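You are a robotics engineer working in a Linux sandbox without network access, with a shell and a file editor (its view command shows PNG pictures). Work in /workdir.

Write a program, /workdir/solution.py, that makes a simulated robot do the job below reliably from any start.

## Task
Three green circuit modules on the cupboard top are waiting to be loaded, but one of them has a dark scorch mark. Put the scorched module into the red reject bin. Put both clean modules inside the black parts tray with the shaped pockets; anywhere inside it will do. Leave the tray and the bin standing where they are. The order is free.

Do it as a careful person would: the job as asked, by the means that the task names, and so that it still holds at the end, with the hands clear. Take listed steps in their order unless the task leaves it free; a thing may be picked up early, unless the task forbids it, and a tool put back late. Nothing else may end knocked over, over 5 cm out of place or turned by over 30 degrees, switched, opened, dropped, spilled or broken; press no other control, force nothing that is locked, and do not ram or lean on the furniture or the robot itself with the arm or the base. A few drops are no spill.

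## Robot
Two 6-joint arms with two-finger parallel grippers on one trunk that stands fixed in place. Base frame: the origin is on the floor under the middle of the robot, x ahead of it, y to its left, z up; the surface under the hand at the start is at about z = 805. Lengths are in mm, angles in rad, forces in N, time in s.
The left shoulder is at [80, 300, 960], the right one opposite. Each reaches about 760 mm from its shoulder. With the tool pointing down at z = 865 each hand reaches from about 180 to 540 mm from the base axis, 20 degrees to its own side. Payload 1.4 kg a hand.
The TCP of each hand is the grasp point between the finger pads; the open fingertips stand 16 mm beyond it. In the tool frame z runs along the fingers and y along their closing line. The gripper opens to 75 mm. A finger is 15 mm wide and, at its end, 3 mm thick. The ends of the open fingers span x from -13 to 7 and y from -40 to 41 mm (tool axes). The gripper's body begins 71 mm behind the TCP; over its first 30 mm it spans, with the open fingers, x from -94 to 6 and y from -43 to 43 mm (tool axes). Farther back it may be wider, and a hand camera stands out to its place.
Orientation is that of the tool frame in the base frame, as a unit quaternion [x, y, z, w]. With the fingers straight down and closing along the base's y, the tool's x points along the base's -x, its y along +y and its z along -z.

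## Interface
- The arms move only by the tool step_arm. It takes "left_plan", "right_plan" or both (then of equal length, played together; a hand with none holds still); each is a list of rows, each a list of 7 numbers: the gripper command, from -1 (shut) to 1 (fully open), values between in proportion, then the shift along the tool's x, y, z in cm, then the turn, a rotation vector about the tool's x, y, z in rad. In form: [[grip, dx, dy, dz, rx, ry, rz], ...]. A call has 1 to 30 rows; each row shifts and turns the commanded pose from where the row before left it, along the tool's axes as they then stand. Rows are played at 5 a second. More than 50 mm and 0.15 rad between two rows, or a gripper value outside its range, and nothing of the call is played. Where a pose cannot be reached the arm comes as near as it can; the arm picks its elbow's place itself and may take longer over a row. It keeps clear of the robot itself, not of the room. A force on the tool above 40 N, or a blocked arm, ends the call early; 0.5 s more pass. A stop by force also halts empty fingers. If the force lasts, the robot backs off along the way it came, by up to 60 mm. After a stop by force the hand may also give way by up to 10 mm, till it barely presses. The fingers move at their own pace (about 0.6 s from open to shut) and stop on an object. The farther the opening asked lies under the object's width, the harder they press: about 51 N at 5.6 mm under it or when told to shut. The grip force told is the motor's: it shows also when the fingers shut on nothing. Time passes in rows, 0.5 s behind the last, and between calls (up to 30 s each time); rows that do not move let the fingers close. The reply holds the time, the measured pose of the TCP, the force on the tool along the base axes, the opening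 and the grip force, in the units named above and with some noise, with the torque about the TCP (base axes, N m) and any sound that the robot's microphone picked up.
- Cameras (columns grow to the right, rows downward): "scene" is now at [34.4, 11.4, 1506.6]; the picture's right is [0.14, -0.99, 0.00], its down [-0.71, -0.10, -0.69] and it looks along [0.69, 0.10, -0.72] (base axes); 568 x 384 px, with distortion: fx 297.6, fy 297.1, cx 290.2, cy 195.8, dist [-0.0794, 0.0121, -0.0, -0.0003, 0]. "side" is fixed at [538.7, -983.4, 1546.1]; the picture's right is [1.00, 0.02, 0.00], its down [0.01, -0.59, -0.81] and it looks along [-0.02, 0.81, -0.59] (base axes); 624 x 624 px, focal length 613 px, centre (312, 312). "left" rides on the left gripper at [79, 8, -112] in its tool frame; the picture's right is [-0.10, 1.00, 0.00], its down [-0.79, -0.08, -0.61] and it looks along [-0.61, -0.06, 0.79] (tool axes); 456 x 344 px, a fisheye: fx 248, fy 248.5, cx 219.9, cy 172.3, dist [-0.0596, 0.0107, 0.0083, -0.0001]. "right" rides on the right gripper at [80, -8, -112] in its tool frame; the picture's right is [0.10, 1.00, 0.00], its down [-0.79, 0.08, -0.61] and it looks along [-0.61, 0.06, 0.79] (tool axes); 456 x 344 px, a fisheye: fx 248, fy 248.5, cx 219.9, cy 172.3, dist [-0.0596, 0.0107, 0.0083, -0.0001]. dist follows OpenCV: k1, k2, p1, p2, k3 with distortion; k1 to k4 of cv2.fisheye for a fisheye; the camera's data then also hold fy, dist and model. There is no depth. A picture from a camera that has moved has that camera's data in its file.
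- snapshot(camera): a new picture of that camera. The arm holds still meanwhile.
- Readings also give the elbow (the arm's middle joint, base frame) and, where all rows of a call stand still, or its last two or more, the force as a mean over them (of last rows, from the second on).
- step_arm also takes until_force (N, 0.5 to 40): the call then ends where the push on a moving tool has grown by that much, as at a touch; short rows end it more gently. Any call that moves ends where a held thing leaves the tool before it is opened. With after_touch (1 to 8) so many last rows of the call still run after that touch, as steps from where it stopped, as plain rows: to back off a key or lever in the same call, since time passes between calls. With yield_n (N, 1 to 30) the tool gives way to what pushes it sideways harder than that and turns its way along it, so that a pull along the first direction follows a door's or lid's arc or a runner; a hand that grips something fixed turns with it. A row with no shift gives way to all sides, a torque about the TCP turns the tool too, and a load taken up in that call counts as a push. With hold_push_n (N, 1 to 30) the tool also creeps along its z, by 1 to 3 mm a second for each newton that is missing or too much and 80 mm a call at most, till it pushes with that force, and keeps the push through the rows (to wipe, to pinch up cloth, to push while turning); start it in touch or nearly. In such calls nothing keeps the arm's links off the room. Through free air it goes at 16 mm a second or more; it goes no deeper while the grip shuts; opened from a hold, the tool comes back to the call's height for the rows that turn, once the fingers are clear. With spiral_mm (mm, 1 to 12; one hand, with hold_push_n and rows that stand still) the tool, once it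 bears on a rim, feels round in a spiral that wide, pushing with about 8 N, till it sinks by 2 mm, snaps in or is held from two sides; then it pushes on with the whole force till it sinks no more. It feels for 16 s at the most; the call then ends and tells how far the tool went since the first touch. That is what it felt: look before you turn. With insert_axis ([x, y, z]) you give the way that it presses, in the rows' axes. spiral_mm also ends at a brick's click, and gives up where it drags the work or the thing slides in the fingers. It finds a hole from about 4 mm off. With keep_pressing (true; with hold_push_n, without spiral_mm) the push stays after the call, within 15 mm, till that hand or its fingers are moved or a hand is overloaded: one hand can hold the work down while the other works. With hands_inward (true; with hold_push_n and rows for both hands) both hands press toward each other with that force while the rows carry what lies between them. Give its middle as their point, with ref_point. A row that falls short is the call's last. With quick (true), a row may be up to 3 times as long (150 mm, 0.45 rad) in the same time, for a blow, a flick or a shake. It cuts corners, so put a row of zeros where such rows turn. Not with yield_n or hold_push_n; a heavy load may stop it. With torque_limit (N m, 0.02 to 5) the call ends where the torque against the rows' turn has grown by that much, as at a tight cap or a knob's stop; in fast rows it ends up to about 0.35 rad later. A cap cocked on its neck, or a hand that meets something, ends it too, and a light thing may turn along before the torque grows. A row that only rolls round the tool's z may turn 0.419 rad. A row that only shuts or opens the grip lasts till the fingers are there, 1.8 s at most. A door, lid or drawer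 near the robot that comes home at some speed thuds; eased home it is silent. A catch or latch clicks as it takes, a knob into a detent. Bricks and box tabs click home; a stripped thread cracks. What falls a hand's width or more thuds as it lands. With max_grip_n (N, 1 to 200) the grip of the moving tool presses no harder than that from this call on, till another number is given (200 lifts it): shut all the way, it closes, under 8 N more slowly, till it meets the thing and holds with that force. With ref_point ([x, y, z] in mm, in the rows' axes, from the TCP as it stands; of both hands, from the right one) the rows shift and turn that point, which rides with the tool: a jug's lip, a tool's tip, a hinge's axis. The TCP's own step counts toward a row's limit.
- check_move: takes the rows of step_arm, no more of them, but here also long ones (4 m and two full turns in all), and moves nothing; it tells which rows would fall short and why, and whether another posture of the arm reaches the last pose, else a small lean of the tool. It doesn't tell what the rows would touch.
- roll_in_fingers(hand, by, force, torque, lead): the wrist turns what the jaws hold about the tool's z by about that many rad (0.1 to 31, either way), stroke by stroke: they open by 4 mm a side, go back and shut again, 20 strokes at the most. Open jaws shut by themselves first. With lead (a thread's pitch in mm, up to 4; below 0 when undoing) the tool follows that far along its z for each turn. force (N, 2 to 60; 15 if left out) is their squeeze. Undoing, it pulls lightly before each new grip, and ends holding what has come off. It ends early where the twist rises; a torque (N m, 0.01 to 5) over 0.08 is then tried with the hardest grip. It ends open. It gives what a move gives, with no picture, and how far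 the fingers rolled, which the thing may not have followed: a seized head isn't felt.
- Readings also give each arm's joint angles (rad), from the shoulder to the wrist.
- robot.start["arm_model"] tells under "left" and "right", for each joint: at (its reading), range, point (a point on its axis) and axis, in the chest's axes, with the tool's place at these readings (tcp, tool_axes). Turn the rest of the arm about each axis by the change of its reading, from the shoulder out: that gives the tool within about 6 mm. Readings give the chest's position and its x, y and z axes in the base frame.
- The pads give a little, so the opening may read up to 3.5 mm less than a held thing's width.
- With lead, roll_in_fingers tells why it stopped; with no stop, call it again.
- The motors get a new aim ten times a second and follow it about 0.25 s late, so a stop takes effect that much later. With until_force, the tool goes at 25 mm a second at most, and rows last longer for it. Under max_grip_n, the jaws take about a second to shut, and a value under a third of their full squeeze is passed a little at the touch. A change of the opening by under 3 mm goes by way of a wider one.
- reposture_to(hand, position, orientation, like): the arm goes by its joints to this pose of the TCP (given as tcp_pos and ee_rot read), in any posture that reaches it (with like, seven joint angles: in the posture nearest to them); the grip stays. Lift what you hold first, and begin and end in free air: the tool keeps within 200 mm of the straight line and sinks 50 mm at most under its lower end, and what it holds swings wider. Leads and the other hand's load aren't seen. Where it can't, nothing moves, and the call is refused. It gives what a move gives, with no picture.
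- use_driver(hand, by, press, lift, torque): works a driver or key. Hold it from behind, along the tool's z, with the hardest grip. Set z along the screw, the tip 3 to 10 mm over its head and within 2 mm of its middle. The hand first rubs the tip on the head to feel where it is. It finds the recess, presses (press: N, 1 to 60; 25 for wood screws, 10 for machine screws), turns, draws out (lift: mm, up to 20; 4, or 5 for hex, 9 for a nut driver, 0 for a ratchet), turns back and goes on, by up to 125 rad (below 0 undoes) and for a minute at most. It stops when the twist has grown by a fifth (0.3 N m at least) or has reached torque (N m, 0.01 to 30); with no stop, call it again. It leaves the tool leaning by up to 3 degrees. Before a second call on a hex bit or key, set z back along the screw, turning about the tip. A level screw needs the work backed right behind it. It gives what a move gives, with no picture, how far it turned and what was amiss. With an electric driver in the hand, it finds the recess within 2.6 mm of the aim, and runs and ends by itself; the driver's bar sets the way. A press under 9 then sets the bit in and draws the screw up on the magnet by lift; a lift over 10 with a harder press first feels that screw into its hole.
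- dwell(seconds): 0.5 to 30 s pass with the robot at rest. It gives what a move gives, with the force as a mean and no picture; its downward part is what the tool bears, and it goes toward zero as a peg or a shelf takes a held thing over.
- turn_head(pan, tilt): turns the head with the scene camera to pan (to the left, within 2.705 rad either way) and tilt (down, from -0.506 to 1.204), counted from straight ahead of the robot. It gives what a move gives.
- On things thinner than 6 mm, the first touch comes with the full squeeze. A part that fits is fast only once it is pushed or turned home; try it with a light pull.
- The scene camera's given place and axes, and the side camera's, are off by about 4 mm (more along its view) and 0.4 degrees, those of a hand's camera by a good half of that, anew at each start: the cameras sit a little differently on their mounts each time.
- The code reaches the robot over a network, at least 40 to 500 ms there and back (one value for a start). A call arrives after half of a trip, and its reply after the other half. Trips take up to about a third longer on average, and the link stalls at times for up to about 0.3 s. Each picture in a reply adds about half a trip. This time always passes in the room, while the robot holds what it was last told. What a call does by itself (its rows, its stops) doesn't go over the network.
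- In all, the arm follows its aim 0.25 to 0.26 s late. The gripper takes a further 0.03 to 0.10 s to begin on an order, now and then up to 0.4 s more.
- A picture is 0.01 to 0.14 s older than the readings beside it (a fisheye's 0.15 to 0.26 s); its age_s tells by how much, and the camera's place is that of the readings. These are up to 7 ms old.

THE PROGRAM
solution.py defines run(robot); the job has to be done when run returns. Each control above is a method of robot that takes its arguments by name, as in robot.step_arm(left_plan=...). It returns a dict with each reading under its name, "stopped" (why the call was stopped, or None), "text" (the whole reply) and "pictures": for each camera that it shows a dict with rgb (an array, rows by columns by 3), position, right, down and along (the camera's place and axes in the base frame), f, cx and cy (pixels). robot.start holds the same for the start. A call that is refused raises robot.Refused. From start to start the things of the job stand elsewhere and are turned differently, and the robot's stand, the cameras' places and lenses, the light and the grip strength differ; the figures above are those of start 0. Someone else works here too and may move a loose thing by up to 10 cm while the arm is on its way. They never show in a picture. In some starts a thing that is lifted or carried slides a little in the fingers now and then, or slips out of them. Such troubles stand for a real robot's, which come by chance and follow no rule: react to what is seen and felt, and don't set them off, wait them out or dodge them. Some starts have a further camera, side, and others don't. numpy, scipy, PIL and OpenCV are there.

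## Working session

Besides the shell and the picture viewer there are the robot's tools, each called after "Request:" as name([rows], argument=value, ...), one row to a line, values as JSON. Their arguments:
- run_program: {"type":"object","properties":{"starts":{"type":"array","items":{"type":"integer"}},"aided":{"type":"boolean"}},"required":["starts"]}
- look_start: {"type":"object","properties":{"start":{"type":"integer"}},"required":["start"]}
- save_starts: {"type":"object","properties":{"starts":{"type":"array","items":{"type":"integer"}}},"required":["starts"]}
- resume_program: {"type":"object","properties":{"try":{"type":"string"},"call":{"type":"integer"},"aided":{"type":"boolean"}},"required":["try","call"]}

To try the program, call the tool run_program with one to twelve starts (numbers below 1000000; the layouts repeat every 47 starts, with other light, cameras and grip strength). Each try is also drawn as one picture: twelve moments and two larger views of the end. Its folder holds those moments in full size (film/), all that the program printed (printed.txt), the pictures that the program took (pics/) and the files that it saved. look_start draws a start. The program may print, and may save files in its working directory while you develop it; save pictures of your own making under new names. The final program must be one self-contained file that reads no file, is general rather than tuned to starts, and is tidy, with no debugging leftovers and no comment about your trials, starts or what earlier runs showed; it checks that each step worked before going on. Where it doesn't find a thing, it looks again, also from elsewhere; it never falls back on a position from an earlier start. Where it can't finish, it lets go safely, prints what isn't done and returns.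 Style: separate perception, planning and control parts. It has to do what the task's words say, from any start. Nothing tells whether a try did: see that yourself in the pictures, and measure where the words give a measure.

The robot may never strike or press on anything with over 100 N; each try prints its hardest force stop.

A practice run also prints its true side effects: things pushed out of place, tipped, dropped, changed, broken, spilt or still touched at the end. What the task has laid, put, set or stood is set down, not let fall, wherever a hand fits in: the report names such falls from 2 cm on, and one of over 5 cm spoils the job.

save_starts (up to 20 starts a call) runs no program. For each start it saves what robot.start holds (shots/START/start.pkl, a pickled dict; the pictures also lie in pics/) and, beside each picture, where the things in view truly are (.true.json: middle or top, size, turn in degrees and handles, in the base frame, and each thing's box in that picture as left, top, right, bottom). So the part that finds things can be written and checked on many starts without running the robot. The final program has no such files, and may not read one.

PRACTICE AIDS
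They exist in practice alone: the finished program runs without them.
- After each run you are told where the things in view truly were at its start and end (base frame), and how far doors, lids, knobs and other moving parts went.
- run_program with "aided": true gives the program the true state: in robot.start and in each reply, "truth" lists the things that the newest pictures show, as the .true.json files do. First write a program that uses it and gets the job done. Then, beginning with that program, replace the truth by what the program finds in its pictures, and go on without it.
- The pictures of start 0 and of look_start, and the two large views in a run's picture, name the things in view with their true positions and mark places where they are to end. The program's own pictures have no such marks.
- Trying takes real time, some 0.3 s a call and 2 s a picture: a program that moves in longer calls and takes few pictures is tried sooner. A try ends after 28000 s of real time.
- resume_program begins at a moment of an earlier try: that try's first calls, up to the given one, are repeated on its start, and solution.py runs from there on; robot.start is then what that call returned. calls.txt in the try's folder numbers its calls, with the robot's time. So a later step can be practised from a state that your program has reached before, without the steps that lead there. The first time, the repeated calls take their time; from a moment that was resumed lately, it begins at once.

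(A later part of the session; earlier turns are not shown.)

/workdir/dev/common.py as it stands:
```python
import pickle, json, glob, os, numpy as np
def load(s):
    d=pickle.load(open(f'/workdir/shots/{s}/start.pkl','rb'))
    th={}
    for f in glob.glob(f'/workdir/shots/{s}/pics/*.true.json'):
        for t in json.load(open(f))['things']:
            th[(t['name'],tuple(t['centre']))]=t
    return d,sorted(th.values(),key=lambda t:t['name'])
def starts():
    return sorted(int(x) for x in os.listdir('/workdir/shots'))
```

```bash
cd /workdir && cat src/d_planning.py
```

```text
# ======================================================================================
# Planning
# ======================================================================================


class Kinematics:
    """Closed-form kinematics of one arm: swing, shoulder, elbow, wrist pitch, wrist yaw, roll.

    The tool truly lies off the pose that the motors report: turned by skew, moved by shift.
    """

    UPPER_ARM, FOREARM, CROOK = 264.0, np.hypot(60, 245), np.arctan2(60, 245)
    WRIST_TO_TCP = np.array([44.0, 0.0, 166.3])
    LOW = np.array([-2.2, -1.2, 0.0, -1.51, -1.3, -2.03])
    HIGH = np.array([2.2, 1.95, 2.75, 1.51, 1.3, 2.03])
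    STRETCH = 514.0

    def __init__(self, side):
        self.side = side
        self.foot = np.array([60.0, 300.0 * side, 960.0])
        self.skew, self.shift = np.eye(4), np.zeros(3)

    def to_true(self, reported):
        return shifted(reported @ self.skew, self.shift)

    def to_reported(self, tool):
        return shifted(tool, -self.shift) @ inverse(self.skew)

    def calibrate(self, reported, true):
        self.skew = pose(reported[:3, :3].T @ true[:3, :3], np.zeros(3))
        self.shift = true[:3, 3] - reported[:3, 3]

    def tool(self, joints):
        swing, shoulder, elbow, pitch, yaw, roll = np.moveaxis(np.asarray(joints, float), -1, 0)
        return self.to_true(
            pose(about("z", swing), self.foot) @ pose(about("y", shoulder), [20, 0, 0])
            @ pose(about("y", elbow), [0, 0, 264]) @ pose(about("y", pitch), [-60, 0, 245])
            @ pose(about("x", yaw) @ about("z", roll), [0, 0, 74])
            @ pose(np.eye(3), self.WRIST_TO_TCP))

    def solve(self, tool):
        """Joint angles for tool poses, and the reserve to the arm's limits (roughly in mm)."""
        tool = self.to_reported(tool)
        axes = tool[..., :3, :3]
        wrist = tool[..., :3, 3] - axes @ self.WRIST_TO_TCP - self.foot
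        swing = np.arctan2(wrist[..., 1], wrist[..., 0])
        axes = about("z", -swing) @ axes
        slope = np.arctan2(axes[..., 0, 2], axes[..., 2, 2]) % (2 * np.pi)
        axes = about("y", -slope) @ axes
        yaw = np.arctan2(-axes[..., 1, 2], axes[..., 2, 2])
        roll = np.arctan2(-axes[..., 0, 1], axes[..., 0, 0])
        out = np.hypot(wrist[..., 0], wrist[..., 1]) - 20 - 74 * np.sin(slope)
        up = wrist[..., 2] - 74 * np.cos(slope)
        span, a, b = np.hypot(out, up), self.UPPER_ARM, self.FOREARM
        held = np.minimum(span, self.STRETCH)
        bend = np.arccos(np.clip((held ** 2 - a ** 2 - b ** 2) / (2 * a * b), -1, 1))
        shoulder = np.arctan2(out, up) - np.arctan2(b * np.sin(bend), a + b * np.cos(bend))
        elbow = bend + self.CROOK
        joints = np.stack([swing, shoulder, elbow, slope - shoulder - elbow, yaw, roll], -1)
        room = np.minimum(joints - self.LOW, self.HIGH - joints).min(-1)
        return np.clip(joints, self.LOW, self.HIGH), np.minimum(self.STRETCH - span, 100 * room)

    def joints(self, tool):
        return self.solve(tool)[0]

    def reserve(self, tool):
        return self.solve(tool)[1]

    def nearest(self, tool):
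        """The poses themselves where they are in reach, else close ones that are."""
        return self.tool(self.joints(tool))

    def bearing(self, points):
        return np.arctan2(points[..., 1] - self.foot[1], points[..., 0] - self.foot[0])

    def distance(self, points):
        return np.linalg.norm(points[..., :2] - self.foot[:2], axis=-1)

    def rest_pose(self):
        return self.tool([1.0 * self.side, -0.2, 1.65, 1.3, 0, 0])

    def skeleton(self, tool):
        """Places of the shoulder, the elbow and the wrist."""
        swing, shoulder, elbow = self.joints(tool)[:3]
        links = [[20, 0, 0], about("y", shoulder) @ [0, 0, 264],
                 about("y", shoulder + elbow) @ [-60, 0, 245]]
        return apply(pose(about("z", swing), self.foot), np.cumsum(links, 0))

    def ascent(self, tool, height, points, step=15.0):
        """Poses from the tool's upward, with the lowest of its points rising plumb.

        The hand tips outward about that point as far as it must to stay in reach.
        """
        placed = apply(tool, points)
        pivot = pose(about("z", self.joints(tool)[0]), placed[placed[:, 2].argmin()])
        tips = pose(about("y", -np.arange(0, 0.9, 0.01)), np.zeros(3))
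        heights = np.linspace(0, height, int(np.ceil(abs(height) / step)) + 1)
        options = raised((pivot @ tips @ inverse(pivot) @ tool)[None], heights[:, None])
        reserve = np.minimum(self.reserve(options), min(3, self.reserve(tool) - 1e-6))
        return options[np.arange(len(heights)), reserve.argmax(1)]


def hand_points(opening):
    """Points on the fingers, and with some room to spare on the body, wrist and camera."""
    rings = [cut[[0, 1, 3, 2]] for side in (-1, 1)
             for cut in finger_outline(opening, side).reshape(-1, 4, 3)]
    rings += [prism(rectangle(-98, 8, -50, 50), z) for z in (-68, -84, -100)]
    wrist = [prism(disc(-44, 0, radius), z)
             for z, radius in ((-120, 38), (-140, 38), (-160, 38), (-190, 50), (-240, 55))]
    stalk = [prism([(x, -12), (x, 12)], -112) for x in range(0, 70, 16)]
    camera = [prism(disc(88, 0, radius) * [1, 1.25], -124 + z)
              for z, radius in ((-26, 11), (-11, 26), (11, 26), (26, 11))]
    return np.concatenate([along_edges(ring) for ring in rings] + wrist + stalk + camera)


class Terrain:
    """Height map of what stands on the cupboard, widened by a range of safety margins."""

    CELL, CORNER, CELLS = 2.0, np.array([0.0, -900.0]), (550, 900)
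    WIDEST = 30

    def __init__(self, things):
        solids = [apply(frame, box_corners(box)) for frame, boxes in things for box in boxes]
        plan = np.zeros(self.CELLS[::-1], np.uint8)
        for corners in sorted(solids, key=lambda solid: solid[:, 2].max()):
            fill(plan, (corners[:, :2] - self.CORNER) / self.CELL, corners[:, 2].max() - TABLE_Z)
        self.heights = np.array([
            cv2.dilate(plan, cv2.getStructuringElement(cv2.MORPH_ELLIPSE, (size, size)))
            for size in range(1, self.WIDEST + 2, 2)])

    def headroom(self, frames, points, margin):
        """How far the points of each frame can sink while keeping the margin to the sides."""
        placed = apply(frames, points)
        x, y = (((placed[..., i] - self.CORNER[i]) / self.CELL + 0.5).astype(int)
                .clip(0, self.CELLS[i] - 1) for i in (0, 1))
        layer = np.round(np.asarray(margin) / self.CELL).astype(int)[..., None]
        return (placed[..., 2] - self.heights[layer, y, x]).min(-1) - TABLE_Z


@dataclass
class Scene:
    bin: np.ndarray
    tray: np.ndarray
    waiting: list        # modules that are not yet where they belong
    loaded: list         # modules in the tray
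    ground: np.ndarray   # points known to lie on the cupboard top

    def terrain(self, without=None):
        modules = [(module.pose, MODULE_BOXES) for module in self.waiting + self.loaded
                   if module is not without]
        return Terrain([(self.bin, (BIN_BOTTOM, *BIN_WALLS)),
                        (self.tray, (TRAY_BODY, *TRAY_WALLS)), *modules])

    def inland(self, points):
        """How far the points lie inside the part of the cupboard top that is known."""
        sides = ConvexHull(self.ground[:, :2]).equations
        return -(points[..., :2] @ sides[:, :2].T + sides[:, 2]).max(-1)


def make_scene(bin_pose, tray, modules, earlier):
    """The scene as it has been seen. What an earlier one knew of the cupboard top is kept."""
    loaded = [module for module in modules if not module.scorched
              and within(tray, TRAY_INSIDE + 12, apply(module.pose, MODULE_POINTS)).all()]
    waiting = [module for module in modules if module not in loaded]
    ground = [apply(bin_pose, box_corners(BIN_BOTTOM)), apply(tray, 0.8 * box_corners(TRAY_BODY))]
    ground += [apply(module.pose, MODULE_POINTS) for module in waiting if module.on_table]
    ground += [earlier.ground] if earlier else []
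    return Scene(bin_pose, tray, waiting, loaded, np.concatenate(ground))


def pointing(azimuth, lean, roll):
    """Tool axes that lean from straight down toward the azimuth."""
    return about("z", azimuth) @ about("y", np.pi - lean) @ about("z", roll)


@dataclass(eq=False)
class Grasp:
    tool: np.ndarray     # pose of the tool in the module's frame
    width: float         # of what the fingers hold
    cost: float
    risk: float          # further cost of carrying the module high in it

    def __post_init__(self):
        self.opening = min(self.width + 30, FULL_OPENING)     # to come with
        self.parting = self.width + 13                        # to leave with
        self.points = hand_points(self.opening)
        self.face_down = bool(self.tool[2, 2] > 0)


def make_grasps():
    """Grips of the connector's flanks or ends, and of the tab from behind, leaning variously.

    The flanks hold best, since the module's weight can't twist them out of the fingers.
    Held at its very edge, a module reaches deepest into the bin.
    """
    leans = np.radians([-25, -12, 0, 12, 24, 34, 42])
    # Side of the board, quarter turns, place of the fingertips, leans, width, cost, risk.
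    kinds = ((1, (0, 2), (-13, 44.5, 11.5), leans, 15.6, 0, 0),
             (1, (2,), (-31, 44.5, 11.5), leans[:4], 15.6, 8, 0),
             (1, (1, 3), (-16, 44.5, 11.5), leans, 45.5, 8, 45),
             (1, (1,), (-16, 49, 11.5), leans[1:3], 45.5, 20, 45),
             (-1, (1, 3), (-16, 43, 17), leans[1:], 53.4, 0, 0),
             (-1, (1,), (-16, 50, 17), leans[1:3], 53.4, 10, 0))
    grasps = []
    for side, quarters, tips, angles, width, cost, risk in kinds:
        for quarter, lean in product(quarters, angles):
            axes = np.diag([side, 1, side]) @ pointing(quarter * np.pi / 2, lean, 0)
            position = np.array(tips) - 16 * axes[:, 2] + [0, 0, 6 * side * abs(np.sin(lean))]
            position[:2] += 4 * axes[:2, 2]
            grasps.append(Grasp(pose(axes, position), width, cost + 24 * lean ** 2, risk))
    return grasps


GRASPS = make_grasps()
CLEARANCE = 34.0
DETOUR_COST = 22.0


def access_cost(kinematics, grasp, frames, terrain):
    """Cost of having the hand at a grasp on a module at each of the poses (inf: it can't)."""
    tools = frames @ grasp.tool
    reserve = np.minimum(kinematics.reserve(tools), kinematics.reserve(raised(tools, 25)) + 4)
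    cost = np.where(reserve > 6, 0.6 * (22 - reserve).clip(0), np.inf)
    close = np.flatnonzero(np.isfinite(cost))
    for margin, penalty in ((22, 3), (14, 10), (8, np.inf)):
        close = close[terrain.headroom(tools[close], grasp.points, margin) < -1]
        cost[close] += penalty
    return cost


def evolve(cost_of, low, high, rounds):
    """Random search with refinement for the least cost within bounds: (cost, values)."""
    random, span = np.random.default_rng(0), np.subtract(high, low)
    values = random.uniform(low, high, (150 * rounds, len(low)))
    cost = cost_of(values)
    for spread in np.geomspace(0.14, 0.012, rounds):
        keep = np.argsort(cost)[:16]
        young = np.repeat(values[keep], 16, 0)
        young = np.clip(young + random.normal(0, spread, young.shape) * span, low, high)
        values, cost = np.r_[values[keep], young], np.r_[cost[keep], cost_of(young)]
    return cost.min(), values[cost.argmin()]


def place_in_bin(kinematics, grasp, held, scene, terrain, effort=1):
    """Cost and tool pose for setting the module on the bin's floor, as flat as reach allows.

    Above all, the module must reach the floor before the hand comes down on the rim.
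    """
    load, middle = apply(held, MODULE_POINTS), apply(held, MODULE_MIDDLE)
    hand, floor = hand_points(grasp.parting), TABLE_Z + BIN_FLOOR

    def tools_for(values):
        x, y, azimuth, lean, roll = values.T[:5]
        spot = apply(scene.bin, np.stack([x, y, np.zeros(len(x))], -1))
        axes = pointing(kinematics.bearing(spot) + azimuth, lean, roll)
        tools = pose(axes, spot - axes @ middle)
        return raised(tools, floor - apply(tools, load)[..., 2].min(-1))

    def cost_of(values):
        tools, margin = tools_for(values), values[:, 5]
        spare = terrain.headroom(tools, hand, 8)
        overlap = ((-terrain.headroom(tools, load, margin)).clip(0)
                   + (-6 - terrain.headroom(tools, hand, margin)).clip(0))
        topple = apply(tools, middle[None])[:, 0, 2] - MODULE_MIDDLE[2] - floor
        sideways = (np.abs(tools[:, 2, 1]) - 0.45).clip(0)
        return (0.8 * (13 - spare).clip(0) ** 1.7 + 4 * overlap + 0.4 * topple + 130 * sideways
                + 0.2 * (22 - margin) ** 2 + 8 * (3 - kinematics.reserve(tools)).clip(0))

    cost, values = evolve(cost_of, (-55, -95, -0.8, -0.1, -2, 8), (55, 95, 0.8, 1.5, 2, 22),
                          8 * effort)
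    return (cost if cost < 200 else np.inf), tools_for(values[None])[0]


def place_in_tray(kinematics, grasp, held, scene, terrain, effort=1):
    """Cost and tool pose for laying the module on the tray's deck.

    Askew to the pockets, it bridges them and lies flat.
    """
    random = np.random.default_rng(0)
    x, y, yaw = random.uniform((-125, -115, -np.pi), (125, 115, np.pi), (700 * effort, 3)).T
    local = standing(x, y, TRAY_DECK, yaw) @ (FACE_DOWN if grasp.face_down else FACE_UP)
    inset = (TRAY_INSIDE - np.abs(apply(local, MODULE_POINTS)[..., :2]).max(1)).min(-1)
    frames = scene.tray @ local
    cost = 0.4 * (45 - inset).clip(0) + 8 * np.cos(2 * yaw) ** 2
    cost += 0.01 * kinematics.distance(frames[:, :3, 3])
    fits = (inset > 20) & (terrain.headroom(frames, MODULE_POINTS, 18) > -1)
    if not fits.any():
        return np.inf, None
    frames, hold = frames[fits], replace(grasp, tool=inverse(held))
    cost = cost[fits] + access_cost(kinematics, hold, frames, terrain)
    cost += 6 * (terrain.headroom(frames, MODULE_POINTS, 30) < -1)
    return cost.min(), frames[cost.argmin()] @ hold.tool


@dataclass
class Transfer:
    """Pick a module up and put it in its container, or (with a stage) back on the cupboard."""
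    cost: float
    module: Module
    hand: str
    grasp: Grasp
    stage: np.ndarray

    @property
    def method(self):
        return self.hand, self.grasp


@dataclass
class Slide:
    """Draw a module over the cupboard top, with the fingertips hooked behind it or on top of it."""
    cost: float
    module: Module
    hand: str
    hooked: bool
    tool: np.ndarray     # in the module's frame
    shift: np.ndarray
    press: float         # how far under the touch the hand aims

    @property
    def method(self):
        return self.hand, self.hooked


def placer_for(module):
    return place_in_bin if module.scorched else place_in_tray


class Planner:
    """Finds the next step for one module.

    For each hand and grasp it knows the cost of the rest of the way: straight to the container,
    or by one or two stages, where the module is set down to be gripped anew or by the other hand.
    """

    HEADINGS = about("z", np.radians(np.arange(0, 360, 15)))[..., 0]
    SHIFTS = np.multiply.outer([50, 80, 110, 140, 170], HEADINGS)

    def __init__(self, arms, scene, module, setbacks):
        self.arms, self.scene, self.module, self.setbacks = arms, scene, module, setbacks
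        self.terrain = scene.terrain(without=module)
        self.holds = [(hand, grasp) for hand, grasp in product(arms, GRASPS)
                      if grasp.face_down == module.face_down]
        direct = np.array([grasp.risk + placer_for(module)(
            arms[hand], grasp, inverse(grasp.tool), scene, self.terrain)[0]
            for hand, grasp in self.holds])
        gripping = np.array([grasp.cost + 20 * setbacks[hand, grasp] for hand, grasp in self.holds])
        stages = self.free_stages()
        access = self.access(shifted(stages, (12, 0, 0)))     # with some reach to spare
        detour = DETOUR_COST + 0.02 * np.linalg.norm(stages[:, :3, 3] - module.pose[:3, 3], axis=1)
        self.onward = gripping + direct
        for _ in range(2):
            options = np.c_[direct, access + detour + (access + self.onward[:, None]).min(0)]
            self.onward = gripping + options.min(1)
        self.stages = [stages[choice - 1] if choice else None for choice in options.argmin(1)]

    def free_stages(self):
        low, high = self.scene.ground.min(0), self.scene.ground.max(0)
        x, y, yaw = np.random.default_rng(0).uniform(
            (*low[:2], -np.pi), (min(high[0], 620), high[1], np.pi), (5000, 3)).T
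        stages = standing(x, y, TABLE_Z, yaw) @ (FACE_DOWN if self.module.face_down else FACE_UP)
        stages = stages[self.scene.inland(stages[:, :3, 3]) > 45]
        return stages[self.terrain.headroom(stages, MODULE_POINTS, 24) > -1][:500]

    def access(self, frames):
        return np.array([access_cost(self.arms[hand], grasp, frames, self.terrain)
                         for hand, grasp in self.holds])

    def costs_from(self, frames):
        """The cost of the whole way, for each hand and grasp and from each of the poses."""
        return self.access(frames) + self.onward[:, None]

    def transfer(self):
        costs = self.costs_from(self.module.pose[None])[:, 0]
        best = costs.argmin()
        return Transfer(costs[best], self.module, *self.holds[best], self.stages[best])

    def slide(self):
        """The best way to draw a module that can't be gripped to where there is reach and room."""
        start, shifts = self.module.pose, self.SHIFTS.reshape(-1, 3)
        ends = start[:3, 3] + shifts
        prospects = np.mean([self.costs_from(pose(about("z", turn) @ start[:3, :3], ends))
                             .min(0).clip(0, 200) for turn in (-0.8, -0.3, 0, 0.3, 0.8)], 0)
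        away = np.min([kinematics.distance(ends) for kinematics in self.arms.values()], 0)
        costs = 0.3 * prospects + 0.1 * (away - 520).clip(0) + 0.05 * np.linalg.norm(shifts, axis=1)
        costs[self.scene.inland(ends) < 55] = np.inf
        for share, margin in ((0.2, 0), (0.4, 8), (0.6, 14), (0.8, 18), (1.0, 22)):
            on_the_way = shifted(start, share * shifts + (0, 0, 6))
            costs[self.terrain.headroom(on_the_way, MODULE_POINTS, margin) < 0] = np.inf
        for tolerance in (12, 40):
            good = np.where(costs < costs.min() + tolerance, costs, np.inf)
            best = min((self.slide_by(hand, hooked, good.reshape(self.SHIFTS.shape[:2]))
                        for hand, hooked in product(self.arms, (True, False))),
                       key=lambda slide: slide.cost)
            if np.isfinite(best.cost):
                break
        return best

    def slide_by(self, hand, hooked, shift_costs):
        kinematics, frame, points = self.arms[hand], self.module.pose, hand_points(0)
        tips, body = points[points[:, 2] > 15], points[points[:, 2] < -60]
        relief = Terrain([(frame, MODULE_BOXES if hooked else [CONNECTOR])])
        middle = apply(frame, MODULE_MIDDLE)
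        middle[2] = TABLE_Z + 2 if hooked else middle[2] + 6

        def moves_for(values):
            choice = tuple(values[:, :2].T.round().astype(int))
            behind, aside, azimuth, lean, roll = values[:, 2:].T
            ahead = self.HEADINGS[choice[1]]
            across = np.cross(ahead, (0, 0, 1))
            axes = pointing(kinematics.bearing(middle) + azimuth, lean, roll)
            lowest = np.einsum("nij,nj->ni", axes, tips[(axes[:, 2] @ tips.T).argmin(1)])
            tools = pose(axes, middle - behind[:, None] * ahead + aside[:, None] * across - lowest)
            if not hooked:
                fouled = (-relief.headroom(tools, points, 10)).clip(0)
                return tools, choice, fouled
            faults = (-relief.headroom(tools, tips, 10)).clip(0)
            tools = raised(tools, (-relief.headroom(tools, points, 6)).clip(0))
            for offset in (-8, 8):
                catching = shifted(tools, 30 * ahead + offset * across)
                faults += (5 + relief.headroom(catching, [(0, 0, 16)], 0)).clip(0)
            return tools, choice, faults

        def cost_of(values):
            tools, choice, faults = moves_for(values)
            behind, aside, azimuth, lean = values[:, 2:6].T
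            way = shifted(tools, np.multiply.outer(np.linspace(0, 1, 5), self.SHIFTS[choice]))
            reserve = kinematics.reserve(way).min(0)
            faults += (6 - reserve).clip(0)
            faults += (-self.terrain.headroom(way, points, 14).min(0)).clip(0)
            room = self.terrain.headroom(way, body, 20).min(0)
            return (1000 * (faults > 0) + 10 * faults + shift_costs[choice]
                    + 0.6 * (25 - reserve).clip(0) + 0.5 * (35 - room).clip(0, 35)
                    + 0.3 * np.hypot(aside, 0 if hooked else behind) + 15 * lean + 5 * azimuth ** 2)

        least, most, wide = (25, 95, 40) if hooked else (-20, 20, 18)
        cost, values = evolve(cost_of, (-0.4, -0.4, least, -wide, -0.7, 0, -1.9),
                              (4.4, 23.4, most, wide, 0.7, 1.15, 1.9), 20)
        tools, choice, _ = moves_for(values[None])
        failures = self.setbacks[hand, hooked]
        cost = cost + 30 * failures + (0 if hooked else 25) if cost < 1000 else np.inf
        press = ((0.04 if hooked else 0.07) + 0.02 * min(failures, 2)) * kinematics.distance(middle)
        return Slide(cost, self.module, hand, hooked, inverse(frame) @ tools[0],
                     self.SHIFTS[choice][0], press)


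def plan_step(arms, scene, setbacks):
    """The next thing to do. Fallen modules come first, then the near ones."""
    planners = []
    for module in sorted(scene.waiting, key=lambda module: (module.on_table, module.pose[0, 3])):
        planners.append(Planner(arms, scene, module, setbacks))
        step = planners[-1].transfer()
        if np.isfinite(step.cost):
            return step
    return next((step for step in map(Planner.slide, planners) if np.isfinite(step.cost)), None)


def plan_lookout(kinematics, spot, terrain):
    """Cost and tool pose for looking down on a spot with the hand's camera."""
    points = hand_points(FULL_OPENING)

    def cost_of(joints):
        tools = kinematics.tool(joints)
        ray = spot - apply(tools, [HAND_CAMERA])[:, 0]
        ray /= np.linalg.norm(ray, axis=1, keepdims=True)
        aside = np.arccos(np.einsum("ni,ni->n", ray, tools[:, :3, :3] @ CLEAR_SIGHT))
        beyond = kinematics.distance(apply(tools, points)).max(-1) - kinematics.distance(spot)
        return (300 * (aside - 0.2).clip(0) + 100 * np.arccos(-ray[:, 2]) + beyond.clip(0)
                + 3 * (70 - terrain.headroom(tools, points, 30)).clip(0)
                + (TABLE_Z + 170 - tools[:, 2, 3]).clip(0))

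    side = kinematics.bearing(spot)
    cost, joints = evolve(cost_of, (side - 0.4, 0, 0.6, -1.3, -1.1, -1.9),
                          (side + 0.4, 1.3, 2.0, 1.3, 1.1, 1.9), 10)
    return cost, kinematics.tool(joints)


def sidestep(frame, terrain):
    """A small shift that takes a module out from under a rim before it is lifted."""
    shifts = np.concatenate([prism(disc(0, 0, radius), 0) for radius in (0, 8, 16)])
    frames = shifted(frame, shifts)
    room = sum(terrain.headroom(frames, MODULE_POINTS, margin) > -1 for margin in range(0, 12, 2))
    return shifts[room.argmax()]


def entry_height(kinematics, tool, points, terrain):
    """From how high the points must come down to a tool pose, past the walls round it."""
    for height in range(35, 200, 10):
        if terrain.headroom(kinematics.ascent(tool, height, points)[-1], points, 30) > CLEARANCE:
            break
    return height


def plan_route(kinematics, start, goal, points, terrain):
    """The lowest way up, across and down that keeps the points well clear of everything."""
    lifts = (0, 25, 50, 80, 110, 145, 190)
    ups, downs = ({lift: kinematics.ascent(end, lift, points) for lift in lifts}
                  for end in (start, goal))
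    best = (-np.inf, None)
    for up, down in sorted(product(lifts, lifts), key=lambda pair: np.hypot(*pair)):
        a, b = kinematics.joints(ups[up][-1]), kinematics.joints(downs[down][-1])
        across = kinematics.tool(np.linspace(a, b, 40))
        room = terrain.headroom(across, points, 24).min()
        if room > best[0]:
            rows = max(np.abs(b - a).max() / 0.09, gap(across[0], across[-1])[0] / 25)
            across = kinematics.tool(np.linspace(a, b, int(rows) + 2))
            best = (room, np.concatenate([ups[up][1:], across[1:], downs[down][::-1][1:]]))
        if room > CLEARANCE:
            break
    return best[1]
```

```bash
cd /workdir && cat src/e_control.py
```

```text
# ======================================================================================
# Control
# ======================================================================================

SEAT = 7.0     # how far over its grasp the hand is set right before it goes down


class Trouble(Exception):
    """A step did not work out."""


def insist(action, *arguments):
    """Do something that can be begun anew from wherever it was stopped, three times at most."""
    for _ in range(2):
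        with suppress(Trouble):
            return action(*arguments)
    return action(*arguments)


class Arm:
    """One arm. Rows are relative to the commanded pose, so that pose is tracked here."""

    def __init__(self, robot, name):
        self.robot, self.name = robot, name
        self.kinematics = Kinematics(1 if name == "left" else -1)
        self.reading = robot.start
        self.command = self.reported
        self.opening = FULL_OPENING
        self.held = None      # pose of the held module in the tool frame

    @property
    def reported(self):
        return pose(Rotation.from_quat(self.reading[f"{self.name}_ee_rot"]).as_matrix(),
                    self.reading[f"{self.name}_tcp_pos"])

    @property
    def tool(self):
        return self.kinematics.to_true(self.reported)

    @property
    def aim(self):
        return self.kinematics.to_true(self.command)

    @property
    def lead(self):
        """How far the commanded pose lies ahead of the tool."""
        return self.command[:3, 3] - self.reported[:3, 3]

    @property
    def width(self):
        return self.reading[f"{self.name}_width"]

    @property
    def points(self):
        """Points on the hand and on what it holds, in the tool frame."""
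        load = [] if self.held is None else [apply(self.held, MODULE_POINTS)]
        return np.concatenate([hand_points(self.opening), *load])

    def hand_solids(self):
        solids = [finger_outline(self.width, side) for side in (-1, 1)] + [box_corners(PALM)]
        return [apply(self.tool, solid) for solid in solids]

    def load_solids(self):
        if self.held is None:
            return []
        return [apply(self.tool @ self.held, box_corners(box)) for box in MODULE_BOXES]

    def solids(self):
        """Convex solids round the whole arm and its load."""
        cube = box_corners((-1, 1) * 3)
        palm, stalk, camera = apply(self.tool, [(-44, 0, -115), (0, 0, -112), (88, 0, -124)])
        shoulder, elbow, wrist = self.kinematics.skeleton(self.tool)
        links = ((shoulder, elbow, 45), (elbow, wrist, 42), (wrist, palm, 38), (stalk, camera, 20))
        return ([np.r_[a + size * cube, b + size * cube] for a, b, size in links]
                + self.hand_solids() + self.load_solids())

    def look(self):
        """A picture from the hand's camera, with the hand masked out."""
        view = View(self.robot.snapshot(camera=self.name)["pictures"][self.name])
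        view.pose = self.tool @ inverse(self.reported) @ view.pose
        view.hide(self.hand_solids(), 5)
        return view

    def follow(self, path):
        """Play the poses as rows; it is trouble if the arm stops on the way."""
        commands = self.kinematics.to_reported(self.kinematics.nearest(np.asarray(path)))
        commands = np.concatenate([line(a, b, 45, 0.14)
                                   for a, b in zip([self.command, *commands], commands)])
        grip = 2 * self.opening / FULL_OPENING - 1
        for first in range(0, len(commands), 30):
            batch = np.array([self.command, *commands[first:first + 30]])
            steps = inverse(batch[:-1]) @ batch[1:]
            rows = np.c_[np.full(len(steps), grip), steps[:, :3, 3] / 10,
                         to_vector(steps[:, :3, :3])]
            try:
                self.reading = self.robot.step_arm(**{f"{self.name}_plan": rows.tolist()})
            except self.robot.Refused as refusal:
                raise Trouble(f"a move of the {self.name} arm was refused: {refusal}") from None
            self.command = batch[-1]
            if self.reading["stopped"]:
                way = np.concatenate([line(a, b, 1, 0.01) for a, b in zip(batch, batch[1:])])
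                self.command = min(way, key=lambda at: np.dot(gap(at, self.reported), (1, 50)))
                if "now the measured one" in self.reading["stopped"]:
                    self.command = self.reported
                raise Trouble(f"the {self.name} arm stopped: {self.reading['stopped']}")

    def set_opening(self, opening):
        self.opening = opening
        self.follow([self.aim] * 2)

    def travel(self, goal, terrain):
        self.follow(plan_route(self.kinematics, self.aim, goal, self.points, terrain))

    def above(self, tool, height):
        return self.kinematics.ascent(tool, height, self.points)[-1]

    def lift(self, height):
        self.follow(self.kinematics.ascent(self.aim, height, self.points)[1:])

    def settle(self, target):
        """Go straight to the target, and make up for what the soft joints fall short."""
        if gap(self.tool, target)[0] > 8:
            self.follow(line(self.aim, shifted(target, (0.6 * self.lead).clip(-5, 5)), 12))
        for _ in range(3):
            short = target[:3, 3] - self.tool[:3, 3]
            if np.linalg.norm(short) < 2 or gap(self.aim, target)[0] > 14:
                break
            self.follow([shifted(self.aim, 0.8 * short.clip(-8, 8))])

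    def lower(self, target, height):
        """Come down on the target from that height, and go on till something bears the hand.

        Returns how far over the target the hand has ended.
        """
        path = np.r_[self.kinematics.ascent(target, height, self.points, 6)[::-1],
                     self.kinematics.ascent(target, -60, self.points, 6)[1:]]
        done, levels, lead = 0, {0: self.tool[2, 3]}, self.lead * [1, 1, 0] / 2
        while done < len(path) - 1:
            rows = 4 if self.tool[2, 3] - target[2, 3] > 25 and self.lead[2] > -12 else 2
            self.follow(shifted(path[done + 1:done + 1 + rows], lead))
            done += rows
            levels[done] = self.tool[2, 3]
            earlier = max((row for row in levels if row <= done - 4), default=None)
            stalled = earlier is not None and levels[earlier] - levels[done] < 7
            if self.lead[2] < (-5 if stalled else -18):
                break
            lead = ((lead + self.lead * [1, 1, 0]) / 2).clip(-7, 7)
        self.follow([raised(self.aim, 10)])
        return self.tool[2, 3] - target[2, 3]

    def park(self, terrain):
        """Go to the rest pose, clear of the cupboard and of the head's view."""
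        rest = self.kinematics.rest_pose()
        if gap(self.aim, rest)[0] < 1:
            return
        self.travel(rest, terrain)
        self.command = self.kinematics.to_reported(rest)
        with suppress(self.robot.Refused):
            self.reading = self.robot.reposture_to(
                hand=self.name, position=self.command[:3, 3].tolist(),
                orientation=Rotation.from_matrix(self.command[:3, :3]).as_quat().tolist(),
                like=list(self.reading[f"{self.name}_joint angles"]))


def sight(arm, module, search=False):
    """Find a module with the hand's camera.

    One that lies flat on the cupboard top has a well known pose, and so shows where the hand
    truly is. Of any other it is the pose that is corrected.
    """
    view, starts = arm.look(), [module.pose]
    backdrop, slack = (TABLE_COLOUR, HAND_SLACK) if module.on_table else (None, LOOSE_SLACK)
    if search:
        spot = np.r_[module.pose[:2, 3], apply(module.pose, MODULE_POINTS)[:, 2].min()]
        attitudes = about("z", np.radians([-12, -6, 0, 6, 12])) @ module.pose[:3, :3]
        starts.append(search_module(view, spot, 54, attitudes))
    seen = max((align_module(view, start, slack, module.scorched, backdrop) for start in starts),
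               key=lambda fit: fit.match)
    tool = module.pose @ inverse(seen.pose) @ arm.tool
    distance, angle = gap(arm.reported if search else arm.tool, tool)
    moved = module.on_table and (distance > (30 if search else 12) or angle > 0.22)
    if moved or seen.match < FAIR_MATCH:
        raise Trouble("the module is not where it was seen")
    if module.on_table:
        arm.kinematics.calibrate(arm.reported, tool)
    else:
        module.pose = seen.pose


def check_hold(arm, module, grasp):
    """See how the module sits in the fingers. Returns how far it has slid."""
    seen = find_in_fingers(arm.look(), arm.tool, arm.held, module.scorched)
    if abs(arm.width - grasp.width) > 2.5 or seen.match < FAINT_MATCH:
        raise Trouble("the module is not in the fingers as it should be")
    before, arm.held = arm.held, inverse(arm.tool) @ seen.pose
    return np.abs(apply(before, MODULE_POINTS) - apply(arm.held, MODULE_POINTS)).max()


def pick(arm, module, grasp, scene):
    def target():
        return raised(module.pose @ grasp.tool, SEAT)

    arm.opening = grasp.opening
    arm.travel(arm.above(target(), 55), scene.terrain())
    sight(arm, module, search=True)
    if arm.kinematics.reserve(target()) < 0:
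        raise Trouble("the module is out of reach for this grasp")
    arm.follow(line(arm.aim, arm.above(target(), 22), 12))
    sight(arm, module)
    arm.settle(target())
    sight(arm, module)
    if gap(arm.tool, target())[0] > 3:
        arm.settle(target())
    if gap(arm.tool, target())[0] > 8:
        raise Trouble("the fingers did not get round the module")

    # Nearly shut, the fingers go down till their tips stand on the board.
    arm.set_opening(grasp.width + 6)
    sink = SEAT + (8 if module.on_table else 2)
    arm.follow(line(arm.aim, raised(arm.aim, -sink), 4))
    arm.set_opening(0)
    if arm.width > grasp.width + 5:     # a tip has gone past the board's edge
        arm.set_opening(grasp.opening)
        arm.lift(30 + sink)
        arm.settle(raised(target(), 2))
        arm.set_opening(0)
    if abs(arm.width - grasp.width) > 2.5:
        raise Trouble("the fingers did not shut on the module as planned")
    arm.held = inverse(grasp.tool)
    aside = sidestep(module.pose, scene.terrain(without=module))
    arm.follow(line(arm.aim, raised(shifted(arm.aim, aside), sink + 12), 10))
    arm.lift(28)
    check_hold(arm, module, grasp)


def release(arm, opening, height):
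    """Open the fingers, draw them off the module along their length, and rise."""
    arm.set_opening(opening)
    arm.held = None
    back = raised(arm.tool, 10)
    arm.follow([back, *line(back, back @ pose(np.eye(3), [0, 0, -16]), 8)])
    arm.lift(height)


def let_go(arm, module, grasp, scene):
    """Give up a transfer. A module that is still in the fingers is set down where it was."""
    if arm.held is not None:
        arm.set_opening(0)
        if arm.width > 8:
            target = module.pose @ inverse(arm.held)
            arm.travel(arm.above(target, 35), scene.terrain(without=module))
            arm.lower(target, 35)
    release(arm, grasp.opening, 40)


def slide(arm, step, scene):
    target = step.module.pose @ step.tool
    arm.opening = 0
    arm.travel(arm.above(target, 50), scene.terrain())
    sight(arm, step.module, search=True)
    arm.settle(arm.above(target, 6))
    arm.follow(line(arm.aim, raised(arm.aim, -step.press), 6))
    pull = step.shift * (1 + 25 / np.linalg.norm(step.shift))
    arm.follow(line(arm.aim, shifted(arm.aim, pull), 8))
    arm.lift(step.press + 45)
```

```bash
cd /workdir && cat src/f_job.py; cat dev/tail.py; cat build.sh
```

```text
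# ======================================================================================
# The job
# ======================================================================================


class Job:
    """Look at the whole scene, do the one step that it calls for, and look again."""

    GAZES = ((0.0, 0.9), (-0.35, 0.85), (0.35, 0.85), (0.0, 1.1))
    LOOKOUTS = prism([(620, 130), (620, 430), (620, -130), (620, -430)], TABLE_Z)
    MOST_STEPS = 24

    def __init__(self, robot):
        self.robot = robot
        self.arms = {name: Arm(robot, name) for name in ("left", "right")}
        self.scene = None
        self.bin_used = False         # whether a module has been seen in the bin
        self.setbacks = Counter()     # failures by hand and method

    def look(self, camera="scene"):
        view = View(self.robot.snapshot(camera=camera)["pictures"][camera])
        view.hide([solid for arm in self.arms.values() for solid in arm.solids()], 2)
        return view

    def head_views(self):
        for pan, tilt in self.GAZES:
            self.robot.turn_head(pan=pan, tilt=tilt)
            yield self.look()

    def view_from_above(self, spot):
        """A picture of a spot from the hand's camera that can best be held over it."""
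        terrain = self.scene.terrain()
        _, tool, arm = min(((*plan_lookout(arm.kinematics, spot, terrain), arm)
                            for arm in self.arms.values()), key=lambda option: option[0])
        self.park(but=arm)
        arm.opening = FULL_OPENING
        arm.travel(tool, terrain)
        return arm.look()

    def further_views(self):
        yield self.view_from_above(self.scene.bin[:3, 3])
        self.park()
        yield from self.head_views()
        if "side" in self.robot.start["pictures"]:
            yield self.look("side")
        yield from map(self.view_from_above, self.LOOKOUTS)

    def find_containers(self):
        """The poses of the bin and the tray, and the picture that shows them."""
        for view in self.head_views():
            shapes = bin_in(view), tray_in(view)
            frames = [shape.find() for shape in shapes]
            if all(shape.overlap(frame) > 0.7 for shape, frame in zip(shapes, frames)):
                return *frames, view
        raise Trouble("the bin and the tray are not both to be seen")

    def survey(self, handled=None):
        """Look, from as many places as it takes, till all three modules are accounted for."""
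        self.park()
        bin_pose, tray, first = self.find_containers()
        earlier = self.scene.waiting + self.scene.loaded if self.scene else []
        found, untouched = [], [module for module in earlier if module is not handled]
        for view in chain([first], self.further_views()):
            self.bin_used |= bin_holds_module(view, bin_pose)
            found = find_modules(view, tray, found, 3 - self.bin_used)
            self.bin_used &= len(found) < 3
            self.scene = make_scene(bin_pose, tray, label(found, untouched, handled), self.scene)
            if len(found) + self.bin_used == 3:
                break
        self.park()

    def track_containers(self):
        """Whether the bin or the tray has been moved; the scene is brought up to date."""
        view, scene = next(self.head_views()), self.scene
        before = [scene.bin, scene.tray]
        scene.bin, scene.tray = bin_in(view).track(scene.bin), tray_in(view).track(scene.tray)
        return not np.array_equal(before, [scene.bin, scene.tray])

    def carry(self, arm, step):
        """Bring the held module over its place. Returns the tool's target and height over it."""
        for _ in range(4):
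            terrain = self.scene.terrain(without=step.module)
            if step.stage is None:
                cost, target = placer_for(step.module)(arm.kinematics, step.grasp, arm.held,
                                                       self.scene, terrain, effort=3)
                if not np.isfinite(cost):
                    raise Trouble("there is no way to set the module down as it is held")
            else:
                target = step.stage @ inverse(arm.held)
            height = entry_height(arm.kinematics, target, arm.points, terrain)
            arm.travel(arm.above(target, height), terrain)
            moved = self.track_containers()
            if check_hold(arm, step.module, step.grasp) < 6 and not moved:
                return target, height
        raise Trouble("the module keeps shifting in the fingers")

    def transfer(self, arm, step):
        pick(arm, step.module, step.grasp, self.scene)
        target, height = self.carry(arm, step)
        if arm.lower(target, height) > 30:
            arm.lift(height)
            raise Trouble("something is in the way of the module")
        release(arm, step.grasp.parting, height + 10)
        if step.stage is None and step.module.scorched:
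            view = self.view_from_above(self.scene.bin[:3, 3])
            self.bin_used = bin_holds_module(view, self.scene.bin)

    def attempt(self, step):
        """Do a step and look at the outcome. A method that fails is less readily chosen again."""
        arm, failed = self.arms[step.hand], False
        try:
            if isinstance(step, Slide):
                slide(arm, step, self.scene)
            else:
                self.transfer(arm, step)
        except Trouble as trouble:
            print(f"Looking again: {trouble}.")
            failed = True
            if isinstance(step, Slide):
                insist(arm.lift, 60)
            else:
                insist(let_go, arm, step.module, step.grasp, self.scene)
        self.survey(step.module)
        unmoved = any(np.dot(gap(module.pose, step.module.pose), (1, 50)) < 20
                      for module in self.scene.waiting)
        self.setbacks[step.method] += failed or unmoved

    def park(self, but=None):
        terrain = self.scene.terrain() if self.scene else Terrain([])
        for arm in self.arms.values():
            if arm is not but:
                insist(arm.park, terrain)

    def work(self):
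        for arm in self.arms.values():
            insist(arm.lift, max(TABLE_Z + BIN_RIM + 70 - arm.tool[2, 3], 10))
        self.survey()
        for _ in range(self.MOST_STEPS):
            step = plan_step({name: arm.kinematics for name, arm in self.arms.items()},
                             self.scene, self.setbacks)
            if step is None:
                break
            self.attempt(step)

    def left_undone(self):
        waiting, loaded = (self.scene.waiting, self.scene.loaded) if self.scene else ([], [])
        undone = []
        if not self.bin_used or any(module.scorched for module in waiting):
            undone.append("the scorched module is not seen in the reject bin")
        if len(loaded) < 2:
            undone.append(f"{len(loaded)} of the 2 clean modules seen in the tray")
        return undone


def run(robot):
    job = Job(robot)
    try:
        job.work()
    except Trouble as trouble:
        print(f"Stopped: {trouble}.")
        with suppress(Trouble):
            job.park()
    undone = job.left_undone()
    print(f"Not done: {'; '.join(undone)}." if undone else "All three modules are sorted.")


# ---- DEV HOOKS ----
np.set_printoptions(precision=1,suppress=True,linewidth=200)
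_log=open('log.txt','w');_R=[None];_n=[0]
def L(*a): print(f'[{_n[0]}]',*a,file=_log,flush=True)
def six(T): return np.r_[T[:3,3],np.degrees(to_vector(T[:3,:3]))]
def xyy(T): return np.r_[T[:3,3],np.degrees(yaw_of(T))]
def gname(g):
    i=GRASPS.index(g);k=np.searchsorted([7,14,18,25,32,34,40,46],i,'right')
    return f"{'pinch pinch2 pinchE endA endB deep tabA tabB tabE'.split()[k]}{np.degrees(np.arcsin(g.tool[2,0]*np.sign(g.tool[2,2]))):+.0f}"
def _truth(near,name='module'):
    if 'truth' not in _R[0].start: return None
    th=[]
    for c in ('scene',)+(('side',) if 'side' in _R[0].start['pictures'] else ()): th+=_R[0].snapshot(camera=c)['truth']
    th=[t for t in th if name in t['name']]
    if not th: return None
    t=min(th,key=lambda t:np.linalg.norm(np.array(t['centre'])-near));return t['centre'],t['yaw'],t['tilt'],t['foot_top_z']
def hook(owner,name,after):
    f=owner[name] if isinstance(owner,dict) else getattr(owner,name)
    def g(*a,**k):
        try: r=f(*a,**k)
        except Trouble as e: L('TROUBLE in',name,e);raise
        after(r,*a,**k);return r
    if isinstance(owner,dict): owner[name]=g
    else: setattr(owner,name,g)
G=globals()
def _al(r,view,start,slack,*a,**k):
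    if view.fisheye and len(a)<3: L('  align',f'm{r.match:.2f} s{r.seen:.2f}',six(inverse(start)@r.pose))
hook(G,'align_module',_al)
hook(G,'sight',lambda r,arm,*a,**k:L('sight shift',arm.kinematics.shift,'skew',six(arm.kinematics.skew)[3:]))
hook(G,'check_hold',lambda r,arm,*a:L('hold slid',r,'w',arm.width))
hook(Arm,'settle',lambda r,arm,t,*a:L('  settle err',arm.tool[:3,3]-t[:3,3],'ang %.1f'%np.degrees(gap(arm.tool,t)[1]),'lead',arm.aim[:3,3]-t[:3,3],'res %.0f'%arm.kinematics.reserve(arm.aim)))
def _fo(r,arm,path):
    if 'out of reach' in arm.reading['text']: L('REACH',arm.reading['text'][:200].replace('\n',' '))
    L('    move',len(path),arm.tool[:3,3],'lag',arm.tool[:3,3]-arm.aim[:3,3],'F',arm.reading[arm.name+'_contact_force'],'w',arm.width)
hook(Arm,'follow',_fo)
def _lo(r,arm,t,*a):
    P=arm.tool@arm.held;c=apply(P,[0,0,15])
    L('lower over',r,'pred',c,'yaw %.0f tilt %.0f low %.0f'%(np.degrees(yaw_of(P)),np.degrees(np.arccos(P[2,2])),apply(P,MODULE_POINTS)[:,2].min()),'true',_truth(c))
hook(Arm,'lower',_lo)
_J=[None]
hook(G,'bin_holds_module',lambda r,v,*a:(r or v.fisheye) and L('INBIN',r,v.fisheye))
hook(Job,'track_containers',lambda r,*a:r and L('CONTAINER MOVED'))
hook(G,'let_go',lambda r,*a:L('let go'))
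hook(G,'pick',lambda r,*a:None)
hook(Job,'transfer',lambda r,*a:None)
hook(Job,'find_containers',lambda r,*a:L('containers %.2f %.2f'%(bin_in(r[2]).overlap(r[0]),tray_in(r[2]).overlap(r[1]))))
hook(G,'find_in_fingers',lambda r,v,t,h,s:L('  fingers m%.2f'%r.match,six(inverse(t)@r.pose@inverse(h))))
def _ps(st,*a):
    if st is None: L('PLAN none');return
    L('PLAN',type(st).__name__,st.hand,'S' if st.module.scorched else 'c',xyy(st.module.pose),'$%.0f'%st.cost,*((gname(st.grasp),None if st.stage is None else xyy(st.stage)) if isinstance(st,Transfer) else (st.shift,'hook' if st.hooked else 'press',(st.module.pose@st.tool)[2,:3]*100,apply(st.tool,[0,0,16]))))
hook(G,'plan_step',_ps)
def _sv(r,job,*a):
    _J[0]=job;s=job.scene;L('SURVEY bin',xyy(s.bin),'tray',xyy(s.tray))
    for k,ms in (('wait',s.waiting),('load',s.loaded)):
        for m in ms:L('  ',k,xyy(m.pose),f'm{m.match:.2f} s{m.seen:.2f} sh{m.shade:.2f} t{np.degrees(np.arccos(min(1,m.pose[2,2]))):.0f}')
hook(Job,'survey',_sv)
class _Count:
    def __init__(s,r): s._r=r
    def __getattr__(s,n):
        f=getattr(s._r,n)
        if n in('start','Refused'): return f
        def g(**k):
            _n[0]+=1
            try: r=f(**k)
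            except s._r.Refused as e: L('REFUSED',n,e);raise
            for l in r.get('text','').split('\n'):
                if 'sound' in l or 'heard' in l: L('SOUND',l)
            return r
        return g
_run=run
def run(robot):
    _R[0]=_Count(robot);_run(_R[0])
#!/bin/sh
cd /workdir
if [ "$1" = dev ]; then cat src/*.py dev/tail.py > solution.py; else cat src/*.py > solution.py; fi
python3 -c "import ast;ast.parse(open('solution.py').read())"
```

```bash
cd /workdir && ls runs | tail -15 && ls runs/029_start31 && dev/lg.sh runs/029_start31 | cut -c1-170 | head -90; cat dev/lg.sh; cat dev/lib.py; cat dev/pics.py
```

```text
026_start21
027_start21
028_start15
029_start22
029_start23
029_start24
029_start25
029_start26
029_start27
029_start28
029_start29
029_start30
029_start31
029_start32
029_start33
calls.txt
film
film.png
log.txt
pics
printed.txt
solution.py
== runs/029_start31
[8] right S [440 -93 805 174] $45 pinchE+0 None
[22] TROUBLE in follow the right arm stopped: stopped in row 13 (right hand): the held thing left the tool; the commanded pose is now the measured one
[26] let go
[30] left c [527 97 805 60] $4 pinch2+0 None
[49] TROUBLE in check_hold not in the fingers as it should be
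[50] TROUBLE in follow the left arm stopped: stopped in row 2 (left hand): the held thing left the tool; the commanded pose is now the measured one
[50] TROUBLE in let_go the left arm stopped: stopped in row 2 (left hand): the held thing left the tool; the commanded pose is now the measured one
[54] let go
[59] left c [523 99 805 60] $5 pinch2+12 None
[84] lower over -2.2702627556827792 pred [454 362 882] yaw 136 tilt 3 low 865 true ([455, 351, 889], 135, 4, [869, 909])
[91] Slide left c [685 16 805 107] $50 [-170 0 0] press [10 65 -75] [-2 -5 15]
[94] TROUBLE in sight not where it was seen
[99] Slide right c [685 16 805 107] $53 [-164 44 0 ] press [-4 74 -67 ] [-9 -2 15]
[110] left c [498 69 805 104] $14 pinch2+12 None
[135] lower over -0.19910136426403824 pred [565 449 881] yaw 146 tilt 2 low 865 true ([562, 429, 887], 146, 2, [870, 903])
[142] none
#!/bin/sh
for r in "$@"; do echo "== $r"; grep -E "PLAN|TROUBLE|lower over|INBIN|MOVED|SOUND|REFUSED|let go|REACH" $r/log.txt | grep -v "in pick the module is not\|in transfer the\|INBIN True False" | sed -E 's/ +/ /g; s/\[ /[/g; s/([0-9])\.[0-9]?([] ,])/\1\2/g; s/PLAN (Transfer )?//; s/the module is //' | cut -c1-150; done
import glob
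exec(''.join(open(f).read() for f in sorted(glob.glob('/workdir/src/*.py'))))
np.set_printoptions(precision=2,suppress=True,linewidth=200)
from common import load,starts
def tpose(t): return standing(t['centre'][0],t['centre'][1],805,np.radians(t['yaw']))
def wrap(a,m=360): return (a+m/2)%m-m/2
import json,pickle
def six(T): return np.r_[T[:3,3],np.degrees(to_vector(T[:3,:3]))]
def picture(f):
    d=json.load(open(f[:-4]+'.json'));d['rgb']=cv2.imread(f)[:,:,::-1];return d
def handview(pic,hand,width,start):
    d=load(start)[0];T0=pose(Rotation.from_quat(d[hand+'_ee_rot']).as_matrix(),d[hand+'_tcp_pos'])
    v=View(pic);T=v.pose@inverse(View(d['pictures'][hand]).pose)@T0
    v.hide([apply(T,s) for s in [finger_outline(width,-1),finger_outline(width,1),box_corners((-94, 9, -60, 60, -130, -64))]],5);return v,T
def overlay(v,frames,boxes=MODULE_BOXES):
    im=v.rgb.copy();im[v.free==0]*=[.6,.6,1];im=cv2.resize(im.astype(np.uint8)[:,:,::-1],None,fx=2,fy=2)
    for F in frames:
        for b in boxes:
            cv2.polylines(im,[((v.project(apply(F,prism(rectangle(*b[:4]),b[5])))+.5)*2-.5).round().astype(np.int32)],True,(255,0,255),1)
    return im
def true_scene(th):
    ms=[Module(tpose(t),1,1,0.3 if 'scorched' in t['name'] else 1,'scorched' in t['name']) for t in th if 'module' in t['name']]
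    B=tpose(th[3]);T=tpose(th[2])
    ground=np.concatenate([apply(m.pose,MODULE_POINTS) for m in ms]+[apply(B,box_corners(BIN_BOTTOM)),apply(T,.8*box_corners(TRAY_BODY))])
    return Scene(B,T,ms,[],ground)
def gname(g):
    i=GRASPS.index(g);k=np.searchsorted([7,14,18,25,32,34,40,46],i,'right')
    return f"{'pinch pinch2 pinchE endA endB deep tabA tabB tabE'.split()[k]}{np.degrees(np.arcsin(g.tool[2,0]*np.sign(g.tool[2,2]))):+.0f}"
import sys,glob,os
def files(run):
    calls=[int(l.split()[0]) for l in open(f'/workdir/runs/{run}/calls.txt') if 'snapshot' in l]
    fs=sorted((f for f in glob.glob(f'/workdir/runs/{run}/pics/*.png') if not os.path.basename(f).startswith('000')),key=lambda f:int(os.path.basename(f).split('_')[0]))
    return dict(zip(calls,fs))
if __name__=='__main__':
    d=files(sys.argv[1]);print(' '.join(d[int(c)] for c in sys.argv[2:]))
```

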